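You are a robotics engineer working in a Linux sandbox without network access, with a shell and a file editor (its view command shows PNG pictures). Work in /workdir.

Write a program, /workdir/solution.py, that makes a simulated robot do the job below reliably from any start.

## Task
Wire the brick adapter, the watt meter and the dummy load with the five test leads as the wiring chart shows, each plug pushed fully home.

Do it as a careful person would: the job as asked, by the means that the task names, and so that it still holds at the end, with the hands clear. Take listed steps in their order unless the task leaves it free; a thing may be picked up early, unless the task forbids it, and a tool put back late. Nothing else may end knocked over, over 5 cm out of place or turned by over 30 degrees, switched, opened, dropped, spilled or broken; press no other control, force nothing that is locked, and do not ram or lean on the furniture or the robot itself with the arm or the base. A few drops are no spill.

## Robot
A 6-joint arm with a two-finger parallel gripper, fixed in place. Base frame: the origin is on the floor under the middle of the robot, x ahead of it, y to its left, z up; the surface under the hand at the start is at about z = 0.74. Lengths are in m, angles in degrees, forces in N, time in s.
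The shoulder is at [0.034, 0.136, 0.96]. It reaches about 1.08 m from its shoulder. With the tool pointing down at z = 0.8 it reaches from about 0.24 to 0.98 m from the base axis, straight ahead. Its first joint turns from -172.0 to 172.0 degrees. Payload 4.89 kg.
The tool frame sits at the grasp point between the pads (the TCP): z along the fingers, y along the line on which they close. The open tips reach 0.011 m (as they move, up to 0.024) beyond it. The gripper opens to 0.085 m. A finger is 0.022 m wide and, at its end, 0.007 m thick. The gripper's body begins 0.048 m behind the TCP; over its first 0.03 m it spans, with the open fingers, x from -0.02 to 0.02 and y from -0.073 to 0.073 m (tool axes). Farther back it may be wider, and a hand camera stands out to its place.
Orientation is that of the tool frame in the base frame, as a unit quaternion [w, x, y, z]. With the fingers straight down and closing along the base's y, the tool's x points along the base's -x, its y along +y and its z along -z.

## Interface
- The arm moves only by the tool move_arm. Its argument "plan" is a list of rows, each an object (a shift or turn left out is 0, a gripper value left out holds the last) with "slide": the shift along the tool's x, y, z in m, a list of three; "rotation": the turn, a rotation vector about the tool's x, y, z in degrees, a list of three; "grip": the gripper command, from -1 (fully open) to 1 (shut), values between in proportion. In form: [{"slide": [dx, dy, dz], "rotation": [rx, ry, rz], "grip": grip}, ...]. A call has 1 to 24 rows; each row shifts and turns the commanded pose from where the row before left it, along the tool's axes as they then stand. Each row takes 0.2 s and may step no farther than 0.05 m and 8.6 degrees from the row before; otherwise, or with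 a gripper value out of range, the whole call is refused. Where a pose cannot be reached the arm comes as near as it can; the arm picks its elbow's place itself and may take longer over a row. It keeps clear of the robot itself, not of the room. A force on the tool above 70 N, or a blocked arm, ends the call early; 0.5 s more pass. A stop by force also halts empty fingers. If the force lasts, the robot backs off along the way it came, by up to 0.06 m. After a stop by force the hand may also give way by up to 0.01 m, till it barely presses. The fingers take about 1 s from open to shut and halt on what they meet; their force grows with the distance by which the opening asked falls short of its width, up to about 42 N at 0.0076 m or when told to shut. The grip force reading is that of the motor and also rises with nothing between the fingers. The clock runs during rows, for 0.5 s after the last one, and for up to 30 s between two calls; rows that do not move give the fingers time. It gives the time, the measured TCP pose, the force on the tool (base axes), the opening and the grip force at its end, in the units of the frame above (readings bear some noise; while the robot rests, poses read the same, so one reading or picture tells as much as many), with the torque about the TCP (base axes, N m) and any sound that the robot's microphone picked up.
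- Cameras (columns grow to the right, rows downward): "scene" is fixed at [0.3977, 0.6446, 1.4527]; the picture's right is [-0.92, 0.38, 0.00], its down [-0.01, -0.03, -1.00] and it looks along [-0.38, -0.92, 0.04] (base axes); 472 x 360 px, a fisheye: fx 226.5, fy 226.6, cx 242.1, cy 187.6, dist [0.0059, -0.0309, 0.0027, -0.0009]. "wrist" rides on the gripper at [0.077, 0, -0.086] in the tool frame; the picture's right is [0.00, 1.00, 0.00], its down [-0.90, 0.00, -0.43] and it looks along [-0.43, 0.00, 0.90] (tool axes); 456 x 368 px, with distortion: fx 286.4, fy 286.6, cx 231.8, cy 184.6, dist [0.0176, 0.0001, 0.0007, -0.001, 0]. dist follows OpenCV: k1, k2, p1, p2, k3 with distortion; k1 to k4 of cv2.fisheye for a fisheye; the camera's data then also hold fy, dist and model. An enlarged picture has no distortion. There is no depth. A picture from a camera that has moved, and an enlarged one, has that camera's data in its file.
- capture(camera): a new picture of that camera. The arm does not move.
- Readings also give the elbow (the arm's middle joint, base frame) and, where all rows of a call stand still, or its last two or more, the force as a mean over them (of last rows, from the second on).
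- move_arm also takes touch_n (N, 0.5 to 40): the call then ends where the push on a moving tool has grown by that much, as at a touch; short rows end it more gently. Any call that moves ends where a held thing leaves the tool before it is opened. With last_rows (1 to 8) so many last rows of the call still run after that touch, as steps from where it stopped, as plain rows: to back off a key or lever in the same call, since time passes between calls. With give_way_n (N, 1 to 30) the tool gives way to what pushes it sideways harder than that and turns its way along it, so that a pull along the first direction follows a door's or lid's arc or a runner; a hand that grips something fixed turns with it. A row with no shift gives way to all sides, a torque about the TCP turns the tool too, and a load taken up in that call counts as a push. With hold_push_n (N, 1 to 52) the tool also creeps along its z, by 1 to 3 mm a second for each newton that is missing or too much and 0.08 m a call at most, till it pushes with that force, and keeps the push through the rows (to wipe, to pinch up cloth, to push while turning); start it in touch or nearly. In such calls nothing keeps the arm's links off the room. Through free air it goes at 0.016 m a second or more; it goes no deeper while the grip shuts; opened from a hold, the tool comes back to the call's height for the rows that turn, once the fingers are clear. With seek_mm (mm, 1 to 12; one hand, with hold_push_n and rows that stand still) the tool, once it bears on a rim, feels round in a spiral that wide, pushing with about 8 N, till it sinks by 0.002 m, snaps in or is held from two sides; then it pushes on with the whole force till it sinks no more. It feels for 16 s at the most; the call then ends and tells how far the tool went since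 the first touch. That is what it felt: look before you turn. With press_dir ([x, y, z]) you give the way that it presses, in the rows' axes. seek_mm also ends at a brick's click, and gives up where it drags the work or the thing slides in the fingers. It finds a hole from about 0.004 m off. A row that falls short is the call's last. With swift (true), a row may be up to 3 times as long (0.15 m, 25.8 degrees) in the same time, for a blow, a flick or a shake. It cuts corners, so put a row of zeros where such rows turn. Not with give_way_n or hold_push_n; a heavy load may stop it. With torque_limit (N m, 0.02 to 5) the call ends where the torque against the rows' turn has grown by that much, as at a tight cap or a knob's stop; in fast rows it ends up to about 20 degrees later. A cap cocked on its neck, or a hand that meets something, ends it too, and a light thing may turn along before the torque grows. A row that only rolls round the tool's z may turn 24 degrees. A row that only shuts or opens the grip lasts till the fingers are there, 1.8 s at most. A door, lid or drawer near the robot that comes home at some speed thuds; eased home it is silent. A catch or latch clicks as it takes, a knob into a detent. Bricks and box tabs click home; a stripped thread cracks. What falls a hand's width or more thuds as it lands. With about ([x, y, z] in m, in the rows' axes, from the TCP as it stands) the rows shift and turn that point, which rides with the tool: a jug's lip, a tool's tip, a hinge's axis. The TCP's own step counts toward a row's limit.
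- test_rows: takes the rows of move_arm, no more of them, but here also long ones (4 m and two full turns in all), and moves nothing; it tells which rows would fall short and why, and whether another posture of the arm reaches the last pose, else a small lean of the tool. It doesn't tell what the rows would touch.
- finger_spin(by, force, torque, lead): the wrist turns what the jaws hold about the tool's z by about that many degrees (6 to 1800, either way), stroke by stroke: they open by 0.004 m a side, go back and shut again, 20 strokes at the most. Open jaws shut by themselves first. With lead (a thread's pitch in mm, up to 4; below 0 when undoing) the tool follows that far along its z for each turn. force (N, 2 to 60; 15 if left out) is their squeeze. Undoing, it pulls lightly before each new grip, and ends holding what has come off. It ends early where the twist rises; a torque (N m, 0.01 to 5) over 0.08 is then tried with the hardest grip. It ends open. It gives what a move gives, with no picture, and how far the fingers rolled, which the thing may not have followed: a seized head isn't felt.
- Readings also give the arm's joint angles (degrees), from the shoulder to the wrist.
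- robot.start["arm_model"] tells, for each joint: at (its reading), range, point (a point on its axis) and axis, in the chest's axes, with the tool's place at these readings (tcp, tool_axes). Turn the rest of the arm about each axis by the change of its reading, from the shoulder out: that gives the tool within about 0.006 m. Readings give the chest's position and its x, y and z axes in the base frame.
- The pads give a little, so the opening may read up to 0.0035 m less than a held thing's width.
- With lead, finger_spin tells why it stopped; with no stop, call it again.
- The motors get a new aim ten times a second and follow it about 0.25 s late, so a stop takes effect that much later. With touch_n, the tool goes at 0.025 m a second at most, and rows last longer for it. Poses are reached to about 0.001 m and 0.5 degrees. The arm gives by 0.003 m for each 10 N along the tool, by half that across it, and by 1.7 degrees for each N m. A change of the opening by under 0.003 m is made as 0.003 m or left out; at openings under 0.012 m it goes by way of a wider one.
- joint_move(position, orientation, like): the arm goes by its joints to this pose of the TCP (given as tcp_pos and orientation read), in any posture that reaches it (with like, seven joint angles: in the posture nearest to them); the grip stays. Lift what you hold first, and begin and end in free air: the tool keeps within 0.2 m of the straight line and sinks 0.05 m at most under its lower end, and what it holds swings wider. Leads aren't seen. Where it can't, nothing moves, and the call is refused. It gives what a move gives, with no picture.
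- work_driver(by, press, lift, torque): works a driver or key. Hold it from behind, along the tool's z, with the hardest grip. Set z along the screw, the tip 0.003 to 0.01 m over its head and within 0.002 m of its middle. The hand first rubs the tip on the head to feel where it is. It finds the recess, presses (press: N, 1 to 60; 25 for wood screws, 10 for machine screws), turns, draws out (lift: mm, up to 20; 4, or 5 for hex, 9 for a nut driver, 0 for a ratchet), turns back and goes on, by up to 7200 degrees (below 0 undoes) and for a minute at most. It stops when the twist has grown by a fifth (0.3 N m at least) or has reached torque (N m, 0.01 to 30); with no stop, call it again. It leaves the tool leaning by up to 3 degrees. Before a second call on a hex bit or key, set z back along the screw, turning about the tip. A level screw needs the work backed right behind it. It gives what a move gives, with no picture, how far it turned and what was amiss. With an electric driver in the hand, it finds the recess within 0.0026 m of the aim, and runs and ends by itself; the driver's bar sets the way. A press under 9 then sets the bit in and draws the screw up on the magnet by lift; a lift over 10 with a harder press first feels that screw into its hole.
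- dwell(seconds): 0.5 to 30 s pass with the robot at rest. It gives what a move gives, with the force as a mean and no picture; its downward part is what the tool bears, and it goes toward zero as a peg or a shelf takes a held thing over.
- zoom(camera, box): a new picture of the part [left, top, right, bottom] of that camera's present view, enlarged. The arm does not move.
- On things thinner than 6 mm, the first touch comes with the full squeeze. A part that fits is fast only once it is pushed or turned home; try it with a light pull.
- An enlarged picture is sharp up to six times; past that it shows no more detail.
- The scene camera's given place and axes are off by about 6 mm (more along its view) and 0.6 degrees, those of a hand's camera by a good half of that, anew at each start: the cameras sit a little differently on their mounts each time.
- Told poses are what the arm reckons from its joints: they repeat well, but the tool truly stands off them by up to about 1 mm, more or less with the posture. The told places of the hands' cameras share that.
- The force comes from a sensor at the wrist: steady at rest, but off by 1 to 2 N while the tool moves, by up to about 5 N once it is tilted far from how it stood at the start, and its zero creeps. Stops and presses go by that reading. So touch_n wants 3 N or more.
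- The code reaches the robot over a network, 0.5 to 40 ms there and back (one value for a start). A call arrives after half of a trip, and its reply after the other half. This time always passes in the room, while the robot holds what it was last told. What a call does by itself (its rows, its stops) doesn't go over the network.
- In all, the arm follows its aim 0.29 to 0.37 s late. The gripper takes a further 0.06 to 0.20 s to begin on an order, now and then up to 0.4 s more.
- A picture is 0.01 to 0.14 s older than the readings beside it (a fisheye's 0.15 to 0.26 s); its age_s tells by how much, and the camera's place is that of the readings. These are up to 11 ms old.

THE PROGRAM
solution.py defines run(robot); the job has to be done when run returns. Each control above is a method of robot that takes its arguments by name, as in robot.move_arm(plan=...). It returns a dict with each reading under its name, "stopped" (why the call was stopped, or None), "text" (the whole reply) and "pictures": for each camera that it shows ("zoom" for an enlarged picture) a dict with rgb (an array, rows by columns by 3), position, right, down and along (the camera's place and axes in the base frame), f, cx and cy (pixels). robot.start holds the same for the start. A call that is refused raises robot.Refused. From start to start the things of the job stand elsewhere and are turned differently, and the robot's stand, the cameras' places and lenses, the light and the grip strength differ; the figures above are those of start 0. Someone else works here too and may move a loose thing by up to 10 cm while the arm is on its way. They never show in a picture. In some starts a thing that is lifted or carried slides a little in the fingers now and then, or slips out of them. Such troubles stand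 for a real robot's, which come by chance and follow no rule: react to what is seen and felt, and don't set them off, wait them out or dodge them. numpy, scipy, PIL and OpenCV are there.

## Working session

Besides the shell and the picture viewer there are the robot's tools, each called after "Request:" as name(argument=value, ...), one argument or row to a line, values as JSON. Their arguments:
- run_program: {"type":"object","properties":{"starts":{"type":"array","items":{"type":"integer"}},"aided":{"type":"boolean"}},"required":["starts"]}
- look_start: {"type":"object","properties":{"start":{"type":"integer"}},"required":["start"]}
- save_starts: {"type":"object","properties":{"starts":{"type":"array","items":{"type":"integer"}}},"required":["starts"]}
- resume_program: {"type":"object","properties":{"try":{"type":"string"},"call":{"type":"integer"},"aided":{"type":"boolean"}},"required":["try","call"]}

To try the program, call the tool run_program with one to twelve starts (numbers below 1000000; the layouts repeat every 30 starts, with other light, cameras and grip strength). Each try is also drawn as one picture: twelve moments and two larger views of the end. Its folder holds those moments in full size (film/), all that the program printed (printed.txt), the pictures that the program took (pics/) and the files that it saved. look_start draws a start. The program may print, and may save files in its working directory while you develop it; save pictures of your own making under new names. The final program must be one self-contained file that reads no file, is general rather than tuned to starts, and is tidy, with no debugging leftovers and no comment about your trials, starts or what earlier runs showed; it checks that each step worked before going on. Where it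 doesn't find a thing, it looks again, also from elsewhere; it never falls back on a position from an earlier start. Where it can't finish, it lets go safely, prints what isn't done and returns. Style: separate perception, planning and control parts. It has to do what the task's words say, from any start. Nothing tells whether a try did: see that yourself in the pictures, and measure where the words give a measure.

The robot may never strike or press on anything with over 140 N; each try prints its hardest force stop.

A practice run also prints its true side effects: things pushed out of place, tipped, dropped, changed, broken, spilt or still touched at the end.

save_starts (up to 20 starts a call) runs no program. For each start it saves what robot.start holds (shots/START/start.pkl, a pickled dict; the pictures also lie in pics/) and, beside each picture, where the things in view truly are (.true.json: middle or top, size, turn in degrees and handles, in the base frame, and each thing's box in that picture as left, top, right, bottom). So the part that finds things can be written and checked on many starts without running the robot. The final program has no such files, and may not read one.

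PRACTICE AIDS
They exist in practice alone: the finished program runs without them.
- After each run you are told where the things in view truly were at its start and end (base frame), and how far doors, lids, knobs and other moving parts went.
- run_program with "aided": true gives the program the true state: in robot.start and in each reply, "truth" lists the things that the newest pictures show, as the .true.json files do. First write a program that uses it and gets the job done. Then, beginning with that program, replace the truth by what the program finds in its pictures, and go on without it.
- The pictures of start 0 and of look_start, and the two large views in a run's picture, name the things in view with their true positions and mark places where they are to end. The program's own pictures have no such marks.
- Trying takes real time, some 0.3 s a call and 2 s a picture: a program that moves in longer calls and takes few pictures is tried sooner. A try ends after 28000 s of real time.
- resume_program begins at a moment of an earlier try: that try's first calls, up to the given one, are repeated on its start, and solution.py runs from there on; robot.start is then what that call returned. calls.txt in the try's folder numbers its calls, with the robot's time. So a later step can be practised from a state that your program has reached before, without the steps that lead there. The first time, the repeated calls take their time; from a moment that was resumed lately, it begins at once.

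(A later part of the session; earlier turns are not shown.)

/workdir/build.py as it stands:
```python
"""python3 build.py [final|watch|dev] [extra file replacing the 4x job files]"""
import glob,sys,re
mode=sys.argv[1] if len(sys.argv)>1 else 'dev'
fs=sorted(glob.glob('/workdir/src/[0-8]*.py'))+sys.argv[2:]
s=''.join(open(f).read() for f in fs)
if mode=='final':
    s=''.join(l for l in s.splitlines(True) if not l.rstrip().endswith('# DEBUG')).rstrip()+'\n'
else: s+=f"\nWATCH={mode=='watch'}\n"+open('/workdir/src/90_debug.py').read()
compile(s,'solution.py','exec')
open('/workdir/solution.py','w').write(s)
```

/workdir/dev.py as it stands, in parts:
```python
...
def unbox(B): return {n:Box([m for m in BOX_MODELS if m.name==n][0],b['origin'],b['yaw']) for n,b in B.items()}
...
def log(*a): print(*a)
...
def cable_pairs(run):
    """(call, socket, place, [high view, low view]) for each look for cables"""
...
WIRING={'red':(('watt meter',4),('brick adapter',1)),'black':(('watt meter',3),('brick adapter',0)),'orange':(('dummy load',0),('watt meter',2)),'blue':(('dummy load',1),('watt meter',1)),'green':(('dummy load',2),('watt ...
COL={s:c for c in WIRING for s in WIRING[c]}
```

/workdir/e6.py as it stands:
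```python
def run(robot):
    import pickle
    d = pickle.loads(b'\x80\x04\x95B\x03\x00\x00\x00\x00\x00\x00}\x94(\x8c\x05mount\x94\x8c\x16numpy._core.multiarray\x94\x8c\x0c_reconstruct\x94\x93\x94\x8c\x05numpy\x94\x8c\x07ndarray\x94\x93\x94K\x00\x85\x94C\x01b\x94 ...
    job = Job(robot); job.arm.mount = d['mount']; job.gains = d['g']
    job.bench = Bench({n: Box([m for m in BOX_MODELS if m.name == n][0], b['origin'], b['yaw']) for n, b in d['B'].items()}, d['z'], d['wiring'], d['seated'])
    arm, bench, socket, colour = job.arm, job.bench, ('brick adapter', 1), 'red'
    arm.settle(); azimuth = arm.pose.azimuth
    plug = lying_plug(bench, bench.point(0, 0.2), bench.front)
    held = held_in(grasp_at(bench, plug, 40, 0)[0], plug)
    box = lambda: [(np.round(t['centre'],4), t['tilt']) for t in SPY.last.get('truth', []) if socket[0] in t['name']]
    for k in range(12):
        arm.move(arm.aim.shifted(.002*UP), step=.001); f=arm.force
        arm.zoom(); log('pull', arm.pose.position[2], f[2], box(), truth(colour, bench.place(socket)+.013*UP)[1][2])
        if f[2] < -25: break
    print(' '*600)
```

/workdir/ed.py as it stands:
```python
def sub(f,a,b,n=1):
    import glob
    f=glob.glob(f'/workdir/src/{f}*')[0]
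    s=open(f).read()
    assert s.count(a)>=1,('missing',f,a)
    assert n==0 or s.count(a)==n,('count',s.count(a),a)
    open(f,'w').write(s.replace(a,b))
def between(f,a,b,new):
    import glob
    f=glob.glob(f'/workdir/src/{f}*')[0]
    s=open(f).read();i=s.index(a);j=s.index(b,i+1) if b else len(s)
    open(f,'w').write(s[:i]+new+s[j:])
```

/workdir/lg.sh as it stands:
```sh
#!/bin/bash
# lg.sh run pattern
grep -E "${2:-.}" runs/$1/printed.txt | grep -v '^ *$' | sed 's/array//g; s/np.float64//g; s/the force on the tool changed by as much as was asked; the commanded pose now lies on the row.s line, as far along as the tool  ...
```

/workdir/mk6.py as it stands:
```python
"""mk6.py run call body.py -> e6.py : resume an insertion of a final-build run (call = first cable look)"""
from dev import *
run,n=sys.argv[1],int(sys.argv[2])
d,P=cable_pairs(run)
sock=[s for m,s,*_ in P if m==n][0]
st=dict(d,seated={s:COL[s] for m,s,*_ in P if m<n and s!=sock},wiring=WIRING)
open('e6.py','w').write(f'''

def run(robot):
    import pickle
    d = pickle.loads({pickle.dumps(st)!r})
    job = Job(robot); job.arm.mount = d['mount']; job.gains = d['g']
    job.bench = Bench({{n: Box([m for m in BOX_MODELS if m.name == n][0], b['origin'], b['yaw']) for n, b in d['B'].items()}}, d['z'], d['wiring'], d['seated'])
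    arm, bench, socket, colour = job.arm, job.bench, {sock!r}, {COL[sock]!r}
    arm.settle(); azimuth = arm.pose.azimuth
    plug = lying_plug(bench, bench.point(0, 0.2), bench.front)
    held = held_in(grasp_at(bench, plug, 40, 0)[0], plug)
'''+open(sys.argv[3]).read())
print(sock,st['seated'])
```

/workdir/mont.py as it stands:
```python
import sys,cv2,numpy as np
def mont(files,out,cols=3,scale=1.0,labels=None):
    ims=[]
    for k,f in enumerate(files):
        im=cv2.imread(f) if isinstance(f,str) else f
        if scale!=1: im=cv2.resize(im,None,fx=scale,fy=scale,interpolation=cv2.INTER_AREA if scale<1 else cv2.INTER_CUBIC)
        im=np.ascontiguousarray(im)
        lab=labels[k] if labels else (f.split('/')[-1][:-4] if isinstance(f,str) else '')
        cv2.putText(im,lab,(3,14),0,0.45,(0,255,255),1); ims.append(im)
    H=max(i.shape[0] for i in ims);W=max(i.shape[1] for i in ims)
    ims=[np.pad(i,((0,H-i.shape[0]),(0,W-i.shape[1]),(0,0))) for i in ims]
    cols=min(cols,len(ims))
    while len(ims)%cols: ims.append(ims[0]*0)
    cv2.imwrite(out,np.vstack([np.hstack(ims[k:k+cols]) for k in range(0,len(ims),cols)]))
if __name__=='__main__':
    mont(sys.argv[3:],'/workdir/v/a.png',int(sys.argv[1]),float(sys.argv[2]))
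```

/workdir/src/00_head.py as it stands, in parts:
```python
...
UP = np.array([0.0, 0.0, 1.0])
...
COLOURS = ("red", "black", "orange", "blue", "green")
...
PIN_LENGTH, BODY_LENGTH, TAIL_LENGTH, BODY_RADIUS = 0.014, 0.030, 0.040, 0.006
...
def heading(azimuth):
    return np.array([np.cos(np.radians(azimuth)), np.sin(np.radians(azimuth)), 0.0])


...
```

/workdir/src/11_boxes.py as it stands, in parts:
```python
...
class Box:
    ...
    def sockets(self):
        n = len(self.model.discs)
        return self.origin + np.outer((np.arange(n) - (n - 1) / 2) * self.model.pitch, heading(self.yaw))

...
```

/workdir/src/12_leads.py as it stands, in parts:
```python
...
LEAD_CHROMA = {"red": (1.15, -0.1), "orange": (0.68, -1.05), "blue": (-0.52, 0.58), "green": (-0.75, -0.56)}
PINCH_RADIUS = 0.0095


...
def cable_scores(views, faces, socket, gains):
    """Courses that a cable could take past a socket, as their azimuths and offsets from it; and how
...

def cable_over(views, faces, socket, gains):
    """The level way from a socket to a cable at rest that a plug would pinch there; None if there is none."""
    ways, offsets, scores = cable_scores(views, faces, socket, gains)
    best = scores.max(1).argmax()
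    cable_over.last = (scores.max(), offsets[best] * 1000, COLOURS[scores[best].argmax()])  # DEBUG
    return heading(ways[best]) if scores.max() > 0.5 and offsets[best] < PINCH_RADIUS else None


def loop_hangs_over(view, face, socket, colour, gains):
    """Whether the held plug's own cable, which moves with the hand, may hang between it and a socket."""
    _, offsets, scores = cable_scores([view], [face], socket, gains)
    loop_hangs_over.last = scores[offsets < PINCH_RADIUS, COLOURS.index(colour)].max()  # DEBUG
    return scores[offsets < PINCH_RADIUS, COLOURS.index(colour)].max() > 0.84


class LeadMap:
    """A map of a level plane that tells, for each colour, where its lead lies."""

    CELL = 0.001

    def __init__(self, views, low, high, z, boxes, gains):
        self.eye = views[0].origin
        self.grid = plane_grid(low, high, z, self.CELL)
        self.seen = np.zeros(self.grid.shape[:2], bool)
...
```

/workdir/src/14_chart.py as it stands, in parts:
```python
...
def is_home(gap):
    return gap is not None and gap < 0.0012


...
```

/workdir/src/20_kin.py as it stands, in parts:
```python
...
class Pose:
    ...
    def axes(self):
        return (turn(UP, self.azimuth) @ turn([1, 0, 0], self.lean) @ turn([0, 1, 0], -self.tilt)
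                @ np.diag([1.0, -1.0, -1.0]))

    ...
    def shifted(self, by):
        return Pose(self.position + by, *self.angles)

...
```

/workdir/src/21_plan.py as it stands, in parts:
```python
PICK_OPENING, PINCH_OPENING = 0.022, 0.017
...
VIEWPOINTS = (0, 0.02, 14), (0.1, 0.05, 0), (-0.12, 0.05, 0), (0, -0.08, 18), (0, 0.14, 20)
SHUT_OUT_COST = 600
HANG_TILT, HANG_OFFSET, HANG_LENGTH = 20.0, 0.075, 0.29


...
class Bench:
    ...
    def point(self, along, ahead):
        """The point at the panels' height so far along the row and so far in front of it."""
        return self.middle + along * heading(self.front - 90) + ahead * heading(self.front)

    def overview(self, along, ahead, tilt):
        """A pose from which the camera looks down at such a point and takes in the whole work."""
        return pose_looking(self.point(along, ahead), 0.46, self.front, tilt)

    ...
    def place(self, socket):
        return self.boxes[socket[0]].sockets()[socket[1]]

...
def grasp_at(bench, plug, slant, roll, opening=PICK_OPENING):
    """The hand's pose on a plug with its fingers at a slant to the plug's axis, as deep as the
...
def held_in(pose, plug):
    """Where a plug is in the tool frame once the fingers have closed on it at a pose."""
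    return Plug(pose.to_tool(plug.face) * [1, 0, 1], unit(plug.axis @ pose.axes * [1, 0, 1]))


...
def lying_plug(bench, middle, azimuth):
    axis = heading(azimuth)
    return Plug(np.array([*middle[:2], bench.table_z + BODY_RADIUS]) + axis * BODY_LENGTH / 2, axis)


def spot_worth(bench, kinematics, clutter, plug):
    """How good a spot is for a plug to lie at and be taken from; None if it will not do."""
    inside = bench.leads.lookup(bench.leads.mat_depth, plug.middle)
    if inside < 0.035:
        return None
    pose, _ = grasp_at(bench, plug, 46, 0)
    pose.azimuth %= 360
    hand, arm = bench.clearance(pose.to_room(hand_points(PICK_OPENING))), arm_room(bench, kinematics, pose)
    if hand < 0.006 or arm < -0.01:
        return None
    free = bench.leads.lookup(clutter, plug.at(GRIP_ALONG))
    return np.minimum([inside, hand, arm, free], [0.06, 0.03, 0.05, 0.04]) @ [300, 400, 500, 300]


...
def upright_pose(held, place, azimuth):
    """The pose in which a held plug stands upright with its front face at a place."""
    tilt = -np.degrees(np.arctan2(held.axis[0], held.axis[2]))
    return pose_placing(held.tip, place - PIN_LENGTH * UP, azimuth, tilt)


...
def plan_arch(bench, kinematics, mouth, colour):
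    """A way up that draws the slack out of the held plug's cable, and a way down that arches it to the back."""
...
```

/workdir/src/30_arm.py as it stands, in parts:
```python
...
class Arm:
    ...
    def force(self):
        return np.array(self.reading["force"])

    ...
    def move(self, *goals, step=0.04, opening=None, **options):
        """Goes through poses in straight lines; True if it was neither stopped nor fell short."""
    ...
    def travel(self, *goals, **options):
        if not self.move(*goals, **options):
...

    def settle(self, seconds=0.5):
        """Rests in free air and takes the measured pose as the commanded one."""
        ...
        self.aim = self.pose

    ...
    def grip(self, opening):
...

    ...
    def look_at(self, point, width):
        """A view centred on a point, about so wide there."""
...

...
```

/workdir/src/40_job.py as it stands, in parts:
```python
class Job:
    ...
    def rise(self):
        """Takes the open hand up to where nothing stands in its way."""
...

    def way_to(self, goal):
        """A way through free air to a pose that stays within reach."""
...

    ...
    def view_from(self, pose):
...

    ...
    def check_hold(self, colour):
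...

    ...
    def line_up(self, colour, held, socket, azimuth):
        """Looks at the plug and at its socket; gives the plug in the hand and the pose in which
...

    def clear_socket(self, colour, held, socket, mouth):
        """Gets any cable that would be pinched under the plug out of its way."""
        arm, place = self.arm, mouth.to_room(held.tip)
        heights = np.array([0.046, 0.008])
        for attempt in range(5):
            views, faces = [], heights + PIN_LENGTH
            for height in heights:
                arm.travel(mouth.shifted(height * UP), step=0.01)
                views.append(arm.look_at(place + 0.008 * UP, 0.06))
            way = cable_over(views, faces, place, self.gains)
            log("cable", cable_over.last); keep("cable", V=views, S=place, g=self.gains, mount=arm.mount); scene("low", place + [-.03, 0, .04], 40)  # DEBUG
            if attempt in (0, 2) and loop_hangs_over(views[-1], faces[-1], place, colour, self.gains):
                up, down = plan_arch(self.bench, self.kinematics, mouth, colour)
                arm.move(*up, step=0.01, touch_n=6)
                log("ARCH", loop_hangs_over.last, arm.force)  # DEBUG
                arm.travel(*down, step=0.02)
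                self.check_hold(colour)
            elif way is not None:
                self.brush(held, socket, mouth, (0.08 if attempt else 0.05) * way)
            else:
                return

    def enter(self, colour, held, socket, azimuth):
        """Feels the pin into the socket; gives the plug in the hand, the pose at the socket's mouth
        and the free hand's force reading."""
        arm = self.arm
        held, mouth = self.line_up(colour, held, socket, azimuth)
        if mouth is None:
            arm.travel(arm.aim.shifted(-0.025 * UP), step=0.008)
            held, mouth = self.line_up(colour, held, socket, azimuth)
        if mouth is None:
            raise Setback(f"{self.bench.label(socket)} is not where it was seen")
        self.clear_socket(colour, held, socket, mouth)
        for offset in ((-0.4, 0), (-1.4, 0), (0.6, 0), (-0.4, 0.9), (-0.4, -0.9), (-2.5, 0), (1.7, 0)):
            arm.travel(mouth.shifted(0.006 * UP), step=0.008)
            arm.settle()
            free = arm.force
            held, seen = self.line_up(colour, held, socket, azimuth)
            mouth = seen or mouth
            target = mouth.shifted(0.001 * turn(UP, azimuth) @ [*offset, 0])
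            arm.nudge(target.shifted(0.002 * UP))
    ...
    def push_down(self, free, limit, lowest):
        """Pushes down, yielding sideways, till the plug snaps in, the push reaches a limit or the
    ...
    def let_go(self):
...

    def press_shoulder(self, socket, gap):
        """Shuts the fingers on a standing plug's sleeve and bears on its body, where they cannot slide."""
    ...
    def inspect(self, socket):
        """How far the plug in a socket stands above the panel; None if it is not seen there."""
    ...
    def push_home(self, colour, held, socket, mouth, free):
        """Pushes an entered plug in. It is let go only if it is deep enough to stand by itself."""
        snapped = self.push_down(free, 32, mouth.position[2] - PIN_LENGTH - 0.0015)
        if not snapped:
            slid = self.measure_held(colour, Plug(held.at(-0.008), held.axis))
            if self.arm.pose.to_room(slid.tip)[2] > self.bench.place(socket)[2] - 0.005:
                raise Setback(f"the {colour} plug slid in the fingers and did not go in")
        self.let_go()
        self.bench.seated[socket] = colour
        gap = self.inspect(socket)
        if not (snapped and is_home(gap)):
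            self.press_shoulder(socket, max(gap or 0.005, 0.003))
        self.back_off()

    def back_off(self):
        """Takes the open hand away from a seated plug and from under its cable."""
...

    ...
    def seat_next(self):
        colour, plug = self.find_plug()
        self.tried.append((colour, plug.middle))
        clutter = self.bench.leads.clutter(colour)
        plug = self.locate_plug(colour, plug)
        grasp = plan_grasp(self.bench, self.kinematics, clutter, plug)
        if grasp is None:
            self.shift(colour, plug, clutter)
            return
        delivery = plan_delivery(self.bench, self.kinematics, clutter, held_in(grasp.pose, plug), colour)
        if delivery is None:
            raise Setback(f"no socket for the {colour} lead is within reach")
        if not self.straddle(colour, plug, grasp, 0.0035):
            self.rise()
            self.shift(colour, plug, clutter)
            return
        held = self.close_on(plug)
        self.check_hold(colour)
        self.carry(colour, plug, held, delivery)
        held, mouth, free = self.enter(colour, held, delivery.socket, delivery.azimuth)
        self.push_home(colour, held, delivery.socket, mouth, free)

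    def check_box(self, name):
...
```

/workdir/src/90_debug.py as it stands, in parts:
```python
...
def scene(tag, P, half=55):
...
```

View /workdir/v/a.png

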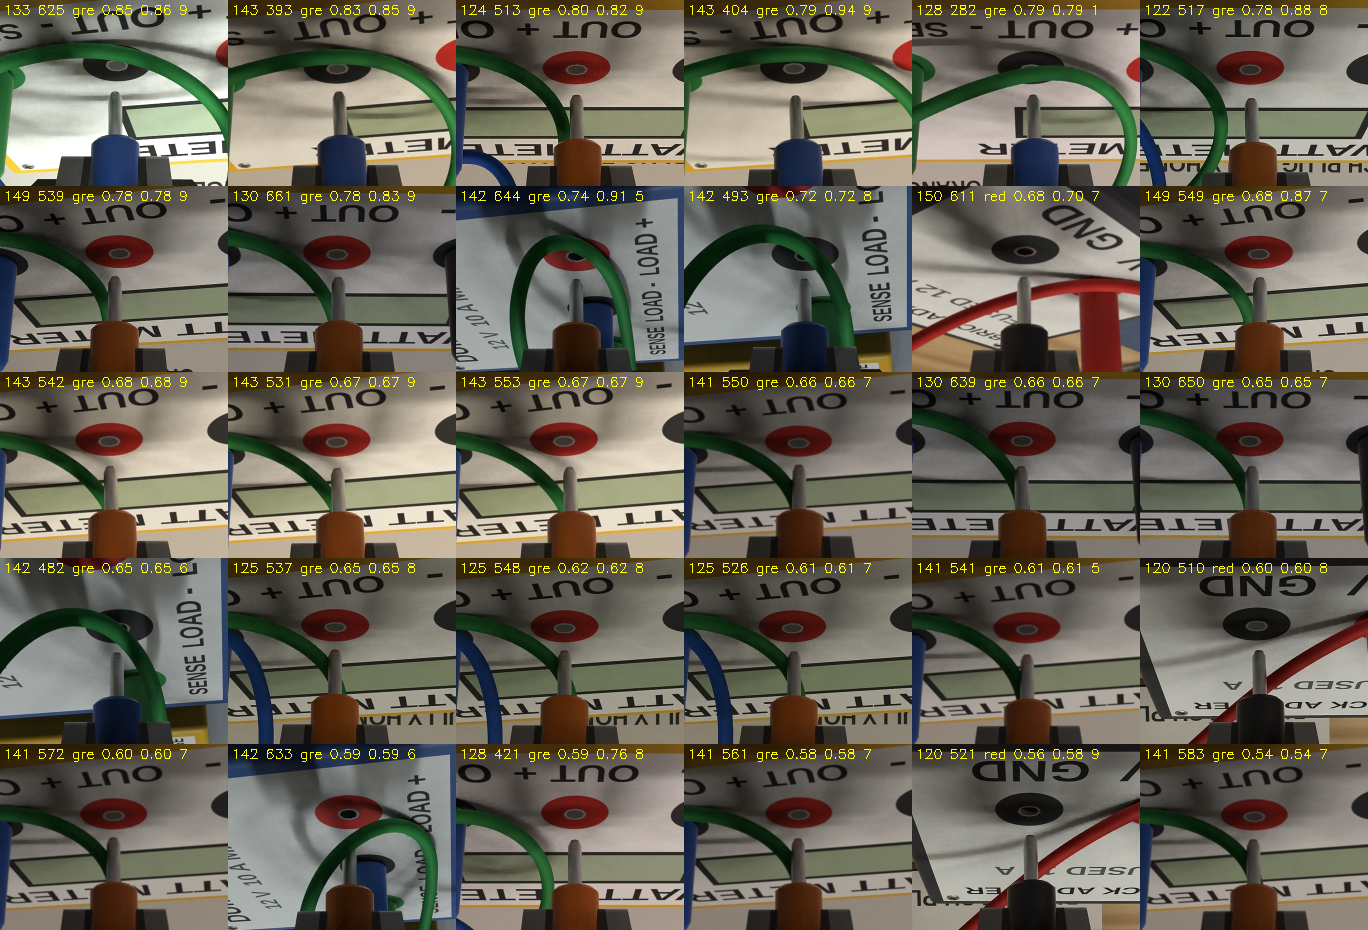

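```bash
cd /workdir && python3 - <<'E'
from ed import *
sub('40','''    def clear_socket(self, colour, held, socket, mouth):''','''    def arch(self, colour, mouth):
        """Lifts the slack out of the held plug's cable and lets it down behind the sockets."""
        up, down = plan_arch(self.bench, self.kinematics, mouth, colour)
        self.arm.move(*up, step=0.01, touch_n=6)
        log("ARCH", self.arm.force); scene("top", mouth.position + .1 * UP, 75)  # DEBUG
        self.arm.travel(*down, step=0.02)
        self.check_hold(colour)

    def clear_socket(self, colour, held, socket, mouth):''')
sub('40','''                up, down = plan_arch(self.bench, self.kinematics, mouth, colour)
                arm.move(*up, step=0.01, touch_n=6)
                log("ARCH", loop_hangs_over.last, arm.force)  # DEBUG
                arm.travel(*down, step=0.02)
                self.check_hold(colour)
''','''                self.arch(colour, mouth)
''')
E
cat > b4.py <<'E'
    held, mouth = job.line_up(colour, held, socket, azimuth)
    scene('a', bench.place(socket)+.05*UP, 60)
    job.arch(colour, mouth)
    arm.travel(mouth.shifted(.046*UP), step=.02); arm.settle()
    scene('b', bench.place(socket)+.05*UP, 60)
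    held, mouth, free = job.enter(colour, held, socket, azimuth)
    job.push_home(colour, held, socket, mouth, free)
    job.rise(); job.view_from(bench.overview(*VIEWPOINTS[0]))
    v = arm.look_at(bench.place(socket), .4)
    cv2.imwrite('s9999_end.jpg', v.picture['rgb'][:, :, ::-1])
    scene('c', bench.place(socket)+.05*UP, 60)
E
python3 - <<'E'
from dev import *
for r in '024_start143 024_start141 024_start142 024_start149 020_start133 020_start130 019_start125 019_start128 019_start124 019_start122'.split():
    d,P=cable_pairs(r); B=unbox(d['B'])
    sp={c:round(float(np.linalg.norm(B[w[0][0]].sockets()[w[0][1]]-B[w[1][0]].sockets()[w[1][1]])),3) for c,w in WIRING.items()}
    print(r,[(n,COL[s][:3],s[0][:1]) for n,s,*_ in P][:6],sp)
E
```

```text
024_start143 [(72, 'red', 'w'), (134, 'red', 'b'), (201, 'gre', 'w'), (263, 'gre', 'd'), (330, 'blu', 'd'), (393, 'blu', 'w')] {'red': 0.139, 'black': 0.14, 'orange': 0.221, 'blue': 0.154, 'green': 0.091}
024_start141 [(72, 'red', 'w'), (165, 'red', 'b'), (230, 'gre', 'w'), (290, 'gre', 'd'), (355, 'blu', 'd'), (415, 'blu', 'w')] {'red': 0.128, 'black': 0.128, 'orange': 0.225, 'blue': 0.156, 'green': 0.087}
024_start142 [(103, 'red', 'w'), (164, 'red', 'b'), (230, 'bla', 'w'), (292, 'bla', 'b'), (359, 'gre', 'd'), (420, 'gre', 'w')] {'red': 0.139, 'black': 0.139, 'orange': 0.222, 'blue': 0.152, 'green': 0.083}
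024_start149 [(71, 'red', 'w'), (163, 'red', 'b'), (226, 'gre', 'w'), (289, 'gre', 'd'), (354, 'blu', 'd'), (417, 'blu', 'w')] {'red': 0.138, 'black': 0.139, 'orange': 0.227, 'blue': 0.157, 'green': 0.089}
020_start133 [(72, 'red', 'w'), (134, 'red', 'b'), (201, 'bla', 'w'), (283, 'bla', 'w'), (371, 'ora', 'd'), (434, 'ora', 'w')] {'red': 0.137, 'black': 0.136, 'orange': 0.228, 'blue': 0.159, 'green': 0.09}
020_start130 [(72, 'red', 'w'), (131, 'red', 'b'), (197, 'gre', 'w'), (257, 'gre', 'd'), (322, 'bla', 'w'), (383, 'bla', 'b')] {'red': 0.134, 'black': 0.134, 'orange': 0.22, 'blue': 0.152, 'green': 0.087}
019_start125 [(71, 'red', 'w'), (131, 'red', 'b'), (198, 'gre', 'w'), (258, 'gre', 'd'), (325, 'blu', 'd'), (388, 'blu', 'w')] {'red': 0.132, 'black': 0.131, 'orange': 0.218, 'blue': 0.149, 'green': 0.08}
019_start128 [(98, 'gre', 'w'), (160, 'gre', 'd'), (224, 'blu', 'd'), (282, 'blu', 'w'), (293, 'blu', 'w'), (358, 'ora', 'd')] {'red': 0.135, 'black': 0.136, 'orange': 0.225, 'blue': 0.155, 'green': 0.086}
019_start124 [(70, 'red', 'w'), (131, 'red', 'b'), (195, 'gre', 'w'), (259, 'gre', 'd'), (325, 'blu', 'd'), (386, 'blu', 'w')] {'red': 0.132, 'black': 0.132, 'orange': 0.229, 'blue': 0.159, 'green': 0.089}
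019_start122 [(70, 'red', 'w'), (133, 'red', 'b'), (202, 'gre', 'w'), (263, 'gre', 'd'), (330, 'blu', 'd'), (391, 'blu', 'w')] {'red': 0.135, 'black': 0.135, 'orange': 0.227, 'blue': 0.157, 'green': 0.087}
```

```bash
cd /workdir && grep -n "def arch" -A9 src/40_job.py && python3 mk6.py 024_start143 263 b4.py && python3 build.py watch e6.py && sed -n 252,266p runs/024_start143/calls.txt
```

```text
265:    def arch(self, colour, mouth):
266-        """Lifts the slack out of the held plug's cable and lets it down behind the sockets."""
267-        up, down = plan_arch(self.bench, self.kinematics, mouth, colour)
268-        self.arm.move(*up, step=0.01, touch_n=6)
269-        log("ARCH", self.arm.force); scene("top", mouth.position + .1 * UP, 75)  # DEBUG
270-        self.arm.travel(*down, step=0.02)
271-        self.check_hold(colour)
272-
273-    def clear_socket(self, colour, held, socket, mouth):
274-        """Gets any cable that would be pinched under the plug out of its way."""
('dummy load', 2) {('watt meter', 4): 'red', ('brick adapter', 1): 'red', ('watt meter', 0): 'green'}
252 267.2 s move_arm
253 268.1 s move_arm
254 269.6 s move_arm
255 271.7 s move_arm
256 275.8 s move_arm
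257 276.8 s dwell
258 276.8 s zoom
259 276.9 s zoom
260 276.9 s zoom
261 278.2 s zoom
262 279.1 s move_arm
263 279.2 s zoom
264 280.7 s move_arm
265 280.7 s zoom
266 283.1 s move_arm
```

Request:
resume_program(
  try="024_start143",
  call=257,
)

```text
start 143: the program ran to its end; ended at 327 s after 53 calls; force stops 0; side effects: none; picture: runs/027_start143/film.png
truly, at the start (base frame, m): red test lead middle [0.768, 0.26, 0.743]; red banana plug middle [0.581, 0.26, 0.746], turned 90.0 degrees; black test lead middle [0.78, 0.188, 0.743]; black banana plug middle [0.593, 0.188, 0.746], turned 90.0 degrees; orange test lead middle [0.863, 0.354, 0.743]; orange banana plug middle [0.676, 0.359, 0.746], turned 88.0 degrees; blue test lead middle [0.874, 0.238, 0.743]; green test lead middle [0.742, 0.313, 0.743]; green banana plug middle [0.555, 0.316, 0.746], turned 89.0 degrees
truly, at the end (base frame, m): red test lead middle [0.933, 0.08, 0.884]; red banana plug middle [0.984, 0.12, 0.803], turned 88.0 degrees; red banana plug middle [0.846, 0.107, 0.801], turned 109.0 degrees; black test lead middle [0.78, 0.188, 0.743]; black banana plug middle [0.967, 0.188, 0.746], turned 90.0 degrees; black banana plug middle [0.593, 0.188, 0.746], turned 90.0 degrees; orange test lead middle [0.863, 0.354, 0.743]; orange banana plug middle [1.05, 0.349, 0.746], turned 89.0 degrees; orange banana plug middle [0.676, 0.359, 0.746], turned 88.0 degrees; blue test lead middle [0.874, 0.238, 0.743]; blue banana plug middle [1.061, 0.245, 0.746], turned 92.0 degrees; blue banana plug middle [0.687, 0.23, 0.746], turned 92.0 degrees; green test lead middle [0.711, 0.106, 0.826]; green banana plug middle [0.627, 0.129, 0.803], turned 62.0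 degrees; green banana plug middle [0.707, 0.088, 0.801], turned 90.0 degrees; watt meter middle [0.78, 0.076, 0.764], turned -172.0 degrees
feel [ 0.4 -0.2 -4.4] [-0.7 -0.2  6.8]
[37 310s]   feel [ 0.1 -0.1 -7.7] [-0.5 -0.7  6.2]
[37 310s] entered (-0.4, 0)
[37 310s]   push 7.8 [-0.5 -0.7  6.2]
[38 311s]   push 7.0 [-1.9 -0.6 10.6]
[39 312s]   push 6.0 [-1.1  0.2 15.3]
[40 313s]   push 5.4 [-0.4 -0.8 19.5]
[41 314s]    heard snap
[41 314s]   push 1.3 [-2.3  0.8 16.7]
[42 315s]   push 0.9 [-2.5 -0.6 24.1]
[43 316s]   push -1.6 [-4.4  0.  24.4]
[47 321s] GAP green ('dummy load', 2) -0.0006 True None
                                                                                                                                                                                                                                                                                                                                                                                                                                                                                                                                                                                                                                                                                                                                                                                                                                                                                                                                                                                                                                                                                                                                                                                                                                                                                                                                                                                                                                                                                                                                                                                                                                                                                                                                                                                                                                                                  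                                                                                                                                                                                                              
[53 327s] real 77.3823 cpu 8.1732
```

```bash
cd /workdir && cp v/final_024.py solution.py && cat mont.py && python3 - <<'E'
from dev import *
fs=sorted(glob.glob('runs/027_start143/s*.jpg')); print(fs)
mont(fs,'v/a.png',3,1,[os.path.basename(f) for f in fs])
E
./lg.sh 027_start143 'ARCH|cable|held'
```

```text
import sys,cv2,numpy as np
def mont(files,out,cols=3,scale=1.0,labels=None):
    ims=[]
    for k,f in enumerate(files):
        im=cv2.imread(f) if isinstance(f,str) else f
        if scale!=1: im=cv2.resize(im,None,fx=scale,fy=scale,interpolation=cv2.INTER_AREA if scale<1 else cv2.INTER_CUBIC)
        im=np.ascontiguousarray(im)
        lab=labels[k] if labels else (f.split('/')[-1][:-4] if isinstance(f,str) else '')
        cv2.putText(im,lab,(3,14),0,0.45,(0,255,255),1); ims.append(im)
    H=max(i.shape[0] for i in ims);W=max(i.shape[1] for i in ims)
    ims=[np.pad(i,((0,H-i.shape[0]),(0,W-i.shape[1]),(0,0))) for i in ims]
    cols=min(cols,len(ims))
    while len(ims)%cols: ims.append(ims[0]*0)
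    cv2.imwrite(out,np.vstack([np.hstack(ims[k:k+cols]) for k in range(0,len(ims),cols)]))
if __name__=='__main__':
    mont(sys.argv[3:],'/workdir/v/a.png',int(sys.argv[1]),float(sys.argv[2]))
['runs/027_start143/s0008_a.jpg', 'runs/027_start143/s0010_top.jpg', 'runs/027_start143/s0014_b.jpg', 'runs/027_start143/s0023_low.jpg', 'runs/027_start143/s0053_c.jpg', 'runs/027_start143/s9999_end.jpg']
[5 278s] held [16.63 0.98 49.22] [38.8 -0.4] 0.79 None
[9 287s] ARCH [-3. 0.8 0.8]
[17 292s] held [16.26 0.62 49.36] [38.7 -0.3] 0.78 None
[22 296s] cable ((0.3522114949300885), np.float32(4.0), 'green')
[28 300s] held [16.58 0.92 49.25] [38.8 -0.1] 0.82 None
```

View /workdir/v/a.png

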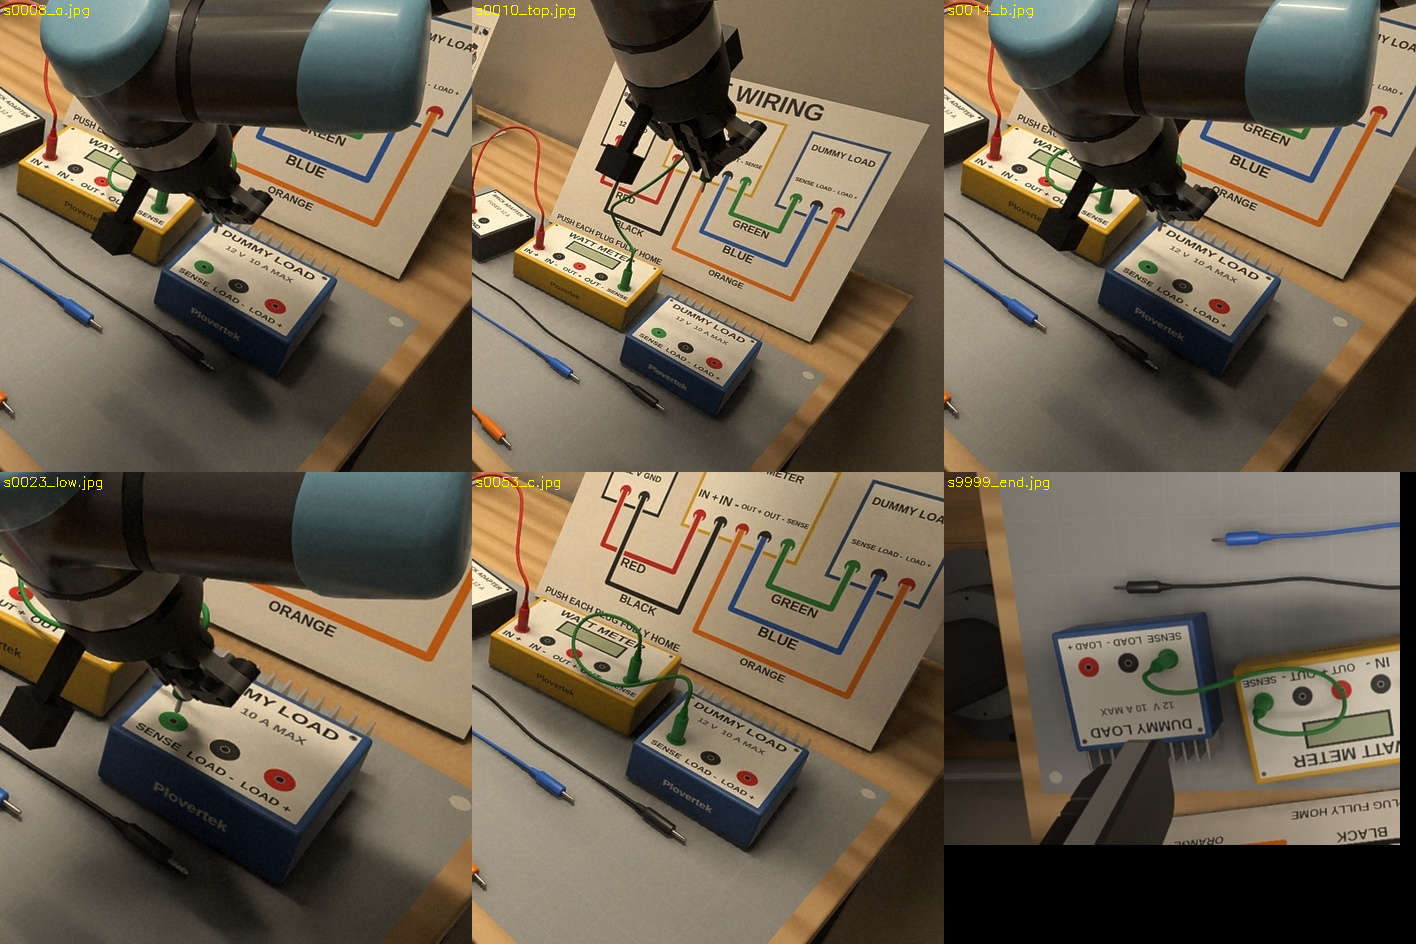

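```bash
cd /workdir && for r in 021_start140 025_start142 026_start142; do echo == $r; ./lg.sh $r 'cable|BRUSH|push|heard|held|GAP|SHOUL|pull' 120; done; grep -c SHOULDER runs/01[0-8]*/printed.txt | grep -v ':0'; grep -h SHOULDER runs/01[0-8]*/printed.txt | wc -l;  grep -h 'entered' runs/01[0-8]*/printed.txt | wc -l; grep -n "def is_home" -A4 src/*.py
```

```text
== 021_start140
[5 602s] held [16.73 1.56 49.01] [39.2 -0.9] 0.77 None
== 025_start142
[4 727s] pull 0.8208 [-0.3 -0.8 3. ] [('dummy load', ([0.597, 0.07 , 0.765]), 0)] ('err', ([0.0011, 0.0013, 0.0027]), 10
[6 728s] pull 0.8211 [ 0.4 -0.9 1. ] [('dummy load', ([0.597, 0.07 , 0.765]), 0)] ('err', ([0.0011, 0.0013, 0.0027]), 10
[8 729s] pull 0.8213 [-0.2 -0.9 -1.7] [('dummy load', ([0.597, 0.07 , 0.765]), 0)] ('err', ([0.0011, 0.0013, 0.0037]), 1
[10 730s] pull 0.8217 [-1.6 -0.4 -6.7] [('dummy load', ([0.597, 0.07 , 0.765]), 0)] ('err', ([0.0011, 0.0013, 0.0037]), 
[12 731s] pull 0.8227 [ 0.4 -1.9 -9.8] [('dummy load', ([0.597, 0.07 , 0.765]), 0)] ('err', ([0.0011, 0.0013, 0.0047]), 
[14 732s] pull 0.8271 [ 1.6 1.2 -1.5] [('dummy load', ([0.597, 0.07 , 0.765]), 0)] ('err', ([0.0011, 0.0013, 0.0087]), 1
[16 733s] pull 0.8299 [ 2.4 -1.6 0.6] [('dummy load', ([0.597, 0.07 , 0.765]), 0)] ('err', ([0.0011, 0.0023, 0.0117]), 1
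[18 734s] pull 0.83 [2.5 0.8 0.1] [('dummy load', ([0.597, 0.07 , 0.765]), 0)] ('err', ([0.0011, 0.0013, 0.0117]), 108.0
[20 736s] pull 0.8315 [ 0.8 0.1 -0.2] [('dummy load', ([0.597, 0.07 , 0.765]), 0)] ('err', ([0.0001, 0.0013, 0.0137]), 1
[22 737s] pull 0.8338 [ 0.7 -0.3 -0.1] [('dummy load', ([0.597, 0.07 , 0.765]), 0)] ('err', ([0.0001, 0.0013, 0.0157]), 
[24 738s] pull 0.8347 [ 0.1 -0.4 -0.4] [('dummy load', ([0.597, 0.07 , 0.765]), 0)] ('err', ([0.0001, 0.0013, 0.0167]), 
[26 739s] pull 0.8363 [-0.1 -0.8 -0.5] [('dummy load', ([0.597, 0.07 , 0.765]), 0)] ('err', ([0.0001, 0.0013, 0.0187]), 
== 026_start142
[4 204s] pull 0.8233 3.1 [(([0.974, 0.096, 0.765]), 0)] 0.0007
[6 205s] pull 0.8234 -1.0 [(([0.974, 0.096, 0.765]), 0)] 0.0007
[8 207s] pull 0.8251 -6.3 [(([0.974, 0.096, 0.765]), 0)] 0.0027
[10 208s] pull 0.8299 -2.5 [(([0.974, 0.096, 0.765]), 0)] 0.0077
[12 209s] pull 0.8312 -1.7 [(([0.974, 0.096, 0.765]), 0)] 0.0087
[13 211s] heard pop
[14 211s] pull 0.8346 -0.2 [(([0.974, 0.096, 0.765]), 0)] 0.0117
[16 212s] pull 0.8359 0.6 [(([0.974, 0.096, 0.765]), 0)] 0.0137
[18 213s] pull 0.8385 0.6 [(([0.974, 0.096, 0.765]), 0)] 0.0157
[20 214s] pull 0.8403 0.2 [(([0.974, 0.096, 0.765]), 0)] 0.0177
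[22 216s] pull 0.8428 0.5 [(([0.974, 0.096, 0.765]), 0)] 0.0207
[24 217s] pull 0.8446 0.5 [(([0.974, 0.096, 0.765]), 0)] 0.0217
[26 218s] pull 0.8466 0.9 [(([0.974, 0.096, 0.765]), 0)] 0.0237
runs/014_start12/printed.txt:1
runs/014_start5/printed.txt:1
runs/014_start7/printed.txt:1
runs/015_start12/printed.txt:1
runs/016_start12/printed.txt:1
5
360
src/14_chart.py:22:def is_home(gap):
src/14_chart.py-23-    return gap is not None and gap < 0.0012
src/14_chart.py-24-
src/14_chart.py-25-
src/14_chart.py-26-# ---- the wiring chart ----------------------------------------------------------------
```

```bash
cd /workdir && for r in 014_start12 014_start5 014_start7 016_start12; do echo == $r; grep -v '^ *$' runs/$r/printed.txt | grep -B13 -A16 SHOULDER | grep -E 'push|heard|held|GAP|SHOUL' | sed 's/array//g; s/  */ /g' | cut -c1-110; done
```

```text
== 014_start12
[605 670s] push 10.5 [-0.1 -0.4 5.3]
[606 671s] push 7.6 [ 0.5 -0.4 4.4]
[607 672s] push 6.6 [-0.5 -0.8 8.7]
[608 673s] push 5.6 [-1. -0.7 12. ]
[609 674s] push 5.0 [-2.5 1.9 16.3]
[610 676s] push 3.1 [-0.8 0.2 20.4]
[611 677s] heard snap
[611 677s] push 1.8 [-1. -0.6 24.2]
[612 678s] push 1.1 [-1.7 -0.8 29.2]
[613 679s] push -0.4 [-0.3 -2.7 31.8]
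[617 684s] GAP green ('watt meter', 0) 0.0033 True ('err', ([-0.0004, 0.0006, 0.0024]), 74.0, 2)
[621 691s] SHOULDER 0.0033 0.0064
[621 691s] push 13.5 [0. 0. 0.]
[622 692s] push 13.5 [-2. -1.3 6.6]
[623 693s] push 13.5 [-0.9 -1.4 12.3]
[624 694s] push 13.4 [-1.3 0.2 18.4]
[625 696s] push 12.3 [-1.1 -0.7 22.6]
[626 697s] push 12.3 [-3. 0.1 29.2]
[627 698s] push 12.2 [-2.8 -1.1 34.9]
[628 699s] push 10.9 [-3. 0. 38.2]
[629 700s] push 8.7 [-3.5 0.4 41.1]
[630 701s] push 8.2 [-2.2 -1.2 44.9]
[631 702s] push 8.2 [-2. 0.1 51.8]
== 014_start5
[629 690s] push 6.0 [-3.9 1.8 14.7]
[630 691s] heard snap
[630 691s] push 1.2 [-0.9 0.7 12.2]
[631 692s] push 1.0 [-1.8 0.3 18.1]
[632 693s] push 0.6 [-2.8 0.5 22. ]
[636 697s] GAP black ('watt meter', 3) -0.0003 True ('err', ([-0.0015, -0.001 , 0.0006]), 110.0, 0)
[650 710s] GAP red ('watt meter', 4) 0.0 True ('err', ([-0.0021, -0.0002, 0.0006]), 106.0, 0)
[651 710s] GAP green ('watt meter', 0) 0.0 True ('err', ([-0.0017, -0.0002, 0.0006]), 110.0, 0)
[652 710s] GAP blue ('watt meter', 1) 0.002 False ('err', ([-0.0013, -0.0004, 0.0006]), 67.0, 0)
[653 710s] GAP orange ('watt meter', 2) 0.0001 True ('err', ([-0.0019, -0.0007, 0.0006]), 111.0, 0)
[654 710s] GAP black ('watt meter', 3) 0.0001 True ('err', ([-0.0015, -0.001 , 0.0006]), 110.0, 0)
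[658 716s] SHOULDER 0.002 0.0061
[658 716s] push 11.7 [0. 0. 0.]
[659 718s] push 11.7 [-1.4 0. 6.5]
[660 719s] push 11.6 [-3.4 0. 13.1]
[661 720s] push 11.6 [-1.9 0.1 19.3]
[662 721s] push 11.5 [-3.5 0.2 25.3]
[663 722s] push 10.5 [-4.2 0.3 28.4]
[664 723s] push 8.0 [-3.1 1.7 28.7]
[665 724s] push 7.0 [-3.5 1.5 34.3]
[666 725s] push 6.7 [-4.9 1.3 40. ]
[667 726s] push 6.5 [-6.8 1.1 46.8]
[668 727s] push 6.1 [-5.6 0.5 51.1]
[675 736s] GAP green ('dummy load', 2) 0.0001 True ('err', ([-0.0018, 0.0001, 0.0006]), 72.0, 0)
[676 736s] GAP blue ('dummy load', 1) -0.0002 True ('err', ([-0.0021, 0. , 0.0006]), 98.0, 0)
[677 736s] GAP orange ('dummy load', 0) -0.0001 True ('err', ([-0.0023, -0.0001, 0.0006]), 86.0, 0)
[680 740s] GAP red ('brick adapter', 1) 0.0 True ('err', ([-0.0015, -0.0008, 0.0006]), 42.0, 0)
[681 740s] GAP black ('brick adapter', 0) 0.0001 True ('err', ([-0.0015, -0.0008, 0.0006]), 73.0, 0)
== 014_start7
[665 724s] push 6.2 [-0.3 1. 9.7]
[666 725s] push 5.4 [ 0.2 -0.6 12.8]
[667 726s] heard snap
[667 726s] push 1.4 [-3.2 0. 10.8]
[668 727s] push 1.3 [-1.6 0.6 14.9]
[669 728s] push 1.2 [-2.8 -0.1 19.5]
[673 732s] GAP black ('brick adapter', 0) 0.0005 True ('err', ([-0.0011, -0.0014, 0.0009]), -48.0, 1)
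[687 744s] GAP red ('watt meter', 4) -0.0007 True ('err', ([-0.0014, -0.0005, 0.0009]), 90.0, 0)
[688 744s] GAP green ('watt meter', 0) 0.0001 True ('err', ([-0.0016, -0.0004, 0.0009]), 115.0, 1)
[689 744s] GAP orange ('watt meter', 2) -0.0002 True ('err', ([-0.001 , -0.0005, 0.0009]), 69.0, 1)
[690 744s] GAP blue ('watt meter', 1) -0.0001 True ('err', ([-0.0013, -0.001 , 0.0009]), 105.0, 1)
[691 744s] GAP black ('watt meter', 3) 0.0028 True ('err', ([-0.0007, -0.001 , 0.0009]), 14.0, 0)
[695 750s] SHOULDER 0.0028 0.0057
[695 750s] push 12.7 [0. 0. 0.]
[696 752s] push 12.7 [-1.4 0.4 5.4]
[697 753s] push 12.6 [-2.9 0. 11.4]
[698 754s] push 12.6 [-2.1 0.5 16.9]
[699 755s] push 12.6 [-3.3 0.7 22.8]
[700 756s] push 12.6 [-4.2 -1.2 27.8]
[701 757s] push 12.5 [-3.8 0.3 33.2]
[702 758s] push 9.8 [-2.7 -1. 34.2]
[703 759s] push 7.5 [-2.9 -1.2 35.1]
[704 760s] push 7.0 [-3.1 -0.4 40.3]
[705 761s] push 6.8 [-3.9 0.9 44.5]
[706 762s] push 6.6 [-5.1 -0.6 50. ]
[707 763s] push 6.5 [-6.1 -1. 56. ]
[714 773s] GAP green ('dummy load', 2) 0.0001 True ('err', ([-0.0015, -0.001 , 0.0009]), 73.0, 0)
[715 773s] GAP orange ('dummy load', 0) -0.0001 True ('err', ([-0.0016, -0.0011, 0.0009]), 96.0, 0)
[716 773s] GAP blue ('dummy load', 1) -0.0001 True ('err', ([-0.0016, -0.0005, 0.0009]), 48.0, 0)
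== 016_start12
[32 686s] push 10.8 [-0.1 -1.2 5.6]
[33 687s] push 7.6 [-0.3 -1.2 5.2]
[34 688s] push 6.8 [-1. -1.2 8.1]
[35 689s] push 5.7 [-3.4 -0.8 12.8]
[36 690s] push 4.9 [-0.8 0.5 16. ]
[37 691s] heard snap
[37 691s] push 0.8 [-0.2 0.4 14.7]
[38 692s] push 0.6 [-1.1 0. 21.3]
[39 693s] push 0.3 [-1.8 -0.6 27.5]
[43 697s] GAP green ('watt meter', 0) 0.0043 False ('err', ([-0.0004, 0.0016, 0.0004]), 74.0, 0)
[47 705s] SHOULDER 0.0043 0.0055
[47 705s] push 14.0 [0. 0. 0.]
[48 706s] push 14.0 [-0.6 0.1 6.4]
[49 707s] push 14.0 [-2.2 -0.1 12.9]
[50 708s] push 14.0 [-3.7 -0.5 19.8]
[51 709s] push 14.0 [-3.9 1. 25.8]
[52 710s] push 14.2 [-3.2 -0.2 31.7]
[53 711s] push 14.0 [-4.9 -0.4 37.7]
[54 712s] push 12.6 [-2.2 0.6 38.5]
[55 714s] push 9.6 [-2.5 0.1 39.5]
[56 715s] push 7.2 [-2.6 0.6 41.1]
[57 716s] push 6.8 [-3.1 -0.1 46.1]
[58 717s] push 6.6 [-3.3 1.5 52.4]
```

```bash
cd /workdir && python3 - <<'E'
from ed import *
sub('12','PINCH_RADIUS = 0.0095\n','')
between('12','def cable_over(','class LeadMap','''def cable_over(views, faces, socket, radius, gains):
    """The level way from a socket to a cable at rest within a radius of it; None if there is none.
    Of courses that show about as well, the nearer one is believed."""
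    ways, offsets, scores = cable_scores(views, faces, socket, gains)
    scores = scores.max(1)
    best = np.where(scores > 0.5, scores - 35 * offsets, -1).argmax()
    cable_over.last = (scores.max(), scores[best], offsets[best] * 1000, ways[best])  # DEBUG
    return heading(ways[best]) if scores[best] > 0.5 and offsets[best] < radius else None


def loop_hangs_over(view, face, socket, radius, colour, gains):
    """Whether the held plug's own cable, which moves with the hand, may hang between it and a socket."""
    _, offsets, scores = cable_scores([view], [face], socket, gains)
    loop_hangs_over.last = scores[offsets < radius, COLOURS.index(colour)].max()  # DEBUG
    return scores[offsets < radius, COLOURS.index(colour)].max() > 0.84


''')
sub('21','SHUT_OUT_COST = 600\n','SHUT_OUT_COST = 600\nCLEARING_RADII = 0.0095, 0.0125, 0.0155\n')
sub('21','''def spot_worth(''','''def usual_hold(bench):
    """Where a plug is in the hand when it has been taken in the best way."""
    plug = lying_plug(bench, bench.point(0, 0.2), bench.front)
    return held_in(grasp_at(bench, plug, 40, 0)[0], plug)


def spot_worth(''')
sub('21','''    plug = lying_plug(bench, bench.point(0, 0.2), bench.front)
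    held = held_in(grasp_at(bench, plug, 40, 0)[0], plug)
    later''','''    held = usual_hold(bench)
    later''')
sub('40','''    def clear_socket(self, colour, held, socket, mouth):
        """Gets any cable that would be pinched under the plug out of its way."""''','''    def clear_socket(self, colour, held, socket, mouth, radius):
        """Gets any cable within a radius of the socket out of the way, lest it be pinched under the plug."""''')
sub('40','cable_over(views, faces, place, self.gains)','cable_over(views, faces, place, radius, self.gains)')
sub('40','faces[-1], place, colour, self.gains','faces[-1], place, radius, colour, self.gains')
sub('40','def enter(self, colour, held, socket, azimuth):','def enter(self, colour, held, socket, azimuth, radius):')
sub('40','self.clear_socket(colour, held, socket, mouth)','self.clear_socket(colour, held, socket, mouth, radius)')
sub('40','''        """Pushes an entered plug in. It is let go only if it is deep enough to stand by itself."""''','''        """Pushes an entered plug in and tells how far it then stands above the panel.
        It is let go only if it is deep enough to stand by itself."""''')
sub('40','''        if not (snapped and is_home(gap)):
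            self.press_shoulder(socket, max(gap or 0.005, 0.003))
        self.back_off()
''','''        if snapped and is_home(gap):
            return gap
        self.press_shoulder(socket, max(gap or 0.005, 0.003))
        return self.inspect(socket)

    def draw_out(self, socket, azimuth, gap):
        """Takes a standing plug by its body and eases it out; gives the plug in the hand, or None if it sticks."""
        arm, held = self.arm, usual_hold(self.bench)
        pose = upright_pose(held, self.bench.place(socket) + gap * UP, azimuth)
        arm.travel(*self.way_to(pose.shifted(-0.035 * pose.axes[:, 2])), step=0.02, opening=PICK_OPENING)
        arm.settle()
        free = arm.force
        arm.travel(pose, step=0.005, touch_n=12)
        arm.grip(0.0)
        self.check_hold(self.bench.seated[socket])
        arm.move(pose.shifted((PIN_LENGTH + 0.004) * UP), step=0.0015, touch_n=20)
        log("DRAWN", gap, arm.opening, arm.force - free)  # DEBUG
        if arm.force[2] < free[2] - 4:
            self.push_down(free, 32, pose.position[2] - gap - 0.0015)
            self.let_go()
            return None
        del self.bench.seated[socket]
        arm.move(pose.shifted(0.06 * UP), step=0.01)
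        arm.settle()
        return held

    def plug_in(self, colour, held, socket, azimuth):
        """Seats the held plug. One that will not go home is drawn out, and cables are cleared away more widely."""
        trail = self.trail
        for radius in CLEARING_RADII:
            self.trail = trail
            held, mouth, free = self.enter(colour, held, socket, azimuth, radius)
            gap = self.push_home(colour, held, socket, mouth, free)
            again = gap is not None and not is_home(gap) and radius < max(CLEARING_RADII)
            held = self.draw_out(socket, azimuth, gap) if again else None
            if held is None:
                break
        self.back_off()
''')
sub('40','''        held, mouth, free = self.enter(colour, held, delivery.socket, delivery.azimuth)
        self.push_home(colour, held, delivery.socket, mouth, free)
''','''        self.plug_in(colour, held, delivery.socket, delivery.azimuth)
''')
E
cat > b5.py <<'E'
    real = job.clear_socket
    def skip_first(c, h, s, m, r):
        if r > .01: real(c, h, s, m, r)
    job.clear_socket = skip_first
    job.plug_in(colour, held, socket, azimuth)
    job.rise(); job.view_from(bench.overview(*VIEWPOINTS[0]))
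    v = arm.look_at(bench.place(socket), .3)
    cv2.imwrite('s9999_end.jpg', v.picture['rgb'][:, :, ::-1])
E
python3 mk6.py 024_start142 644 b5.py && python3 build.py watch e6.py && sed -n 640,646p runs/024_start142/calls.txt; grep -n "def seat_gap" -A22 src/14_chart.py
```

```text
('dummy load', 0) {('watt meter', 4): 'red', ('brick adapter', 1): 'red', ('watt meter', 3): 'black', ('brick adapter', 0): 'black', ('dummy load', 2): 'green', ('watt meter', 0): 'green', ('dummy load', 1): 'blue', ('watt meter', 1): 'blue'}
640 698.0 s move_arm
641 699.6 s move_arm
642 700.6 s move_arm
643 702.3 s move_arm
644 702.3 s zoom
645 703.8 s move_arm
646 703.8 s zoom
1:def seat_gap(view, socket, colour, gains):
2-    """How far the body of a plug standing in a socket is above the panel; None if none stands there."""
3-    distance = np.linalg.norm(socket - view.origin)
4-    plug = Plug(socket, -UP)
5-    layer = colour_layers(view, gains, distance, [colour])[colour]
6-    if view.sample(layer, plug.at(np.linspace(-0.028, -0.016, 13))[None]).mean() < 0.4:
7-        return None
8-    points, normals = plug_outline(plug, view.origin)
9-    height = points[:, 2] - socket[2]
10-    weights = np.full(len(points), 1 / len(points)) * (height > 0)
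11-    for level, weight in ((0.0024, 0.6), (BODY_LENGTH - 0.001, 1.0), (TAIL_LENGTH, 0.5)):
12-        rim = (np.abs(height - level) < 0.0025) & (np.abs(normals[:, 2]) > 0.3)
13-        weights[rim] = weight / max(rim.sum(), 1)
14-    gaps, across = np.arange(-0.0015, PIN_LENGTH, 0.0001), unit(np.cross(UP, socket - view.origin))
15-    image, worths = EdgeImage(view, distance, 0.0002), []
16-    for aside, lean in itertools.product(np.linspace(-0.002, 0.002, 17), (-0.025, 0, 0.025)):
17-        outline = points + np.outer(aside + lean * height, across)
18-        worths.append(np.tanh(image.strength(outline, normals, gaps[:, None, None] * UP) / 8) @ weights)
19-    return float(gaps[np.max(worths, 0).argmax()])
20-
21-
22-def is_home(gap):
23-    return gap is not None and gap < 0.0012
```

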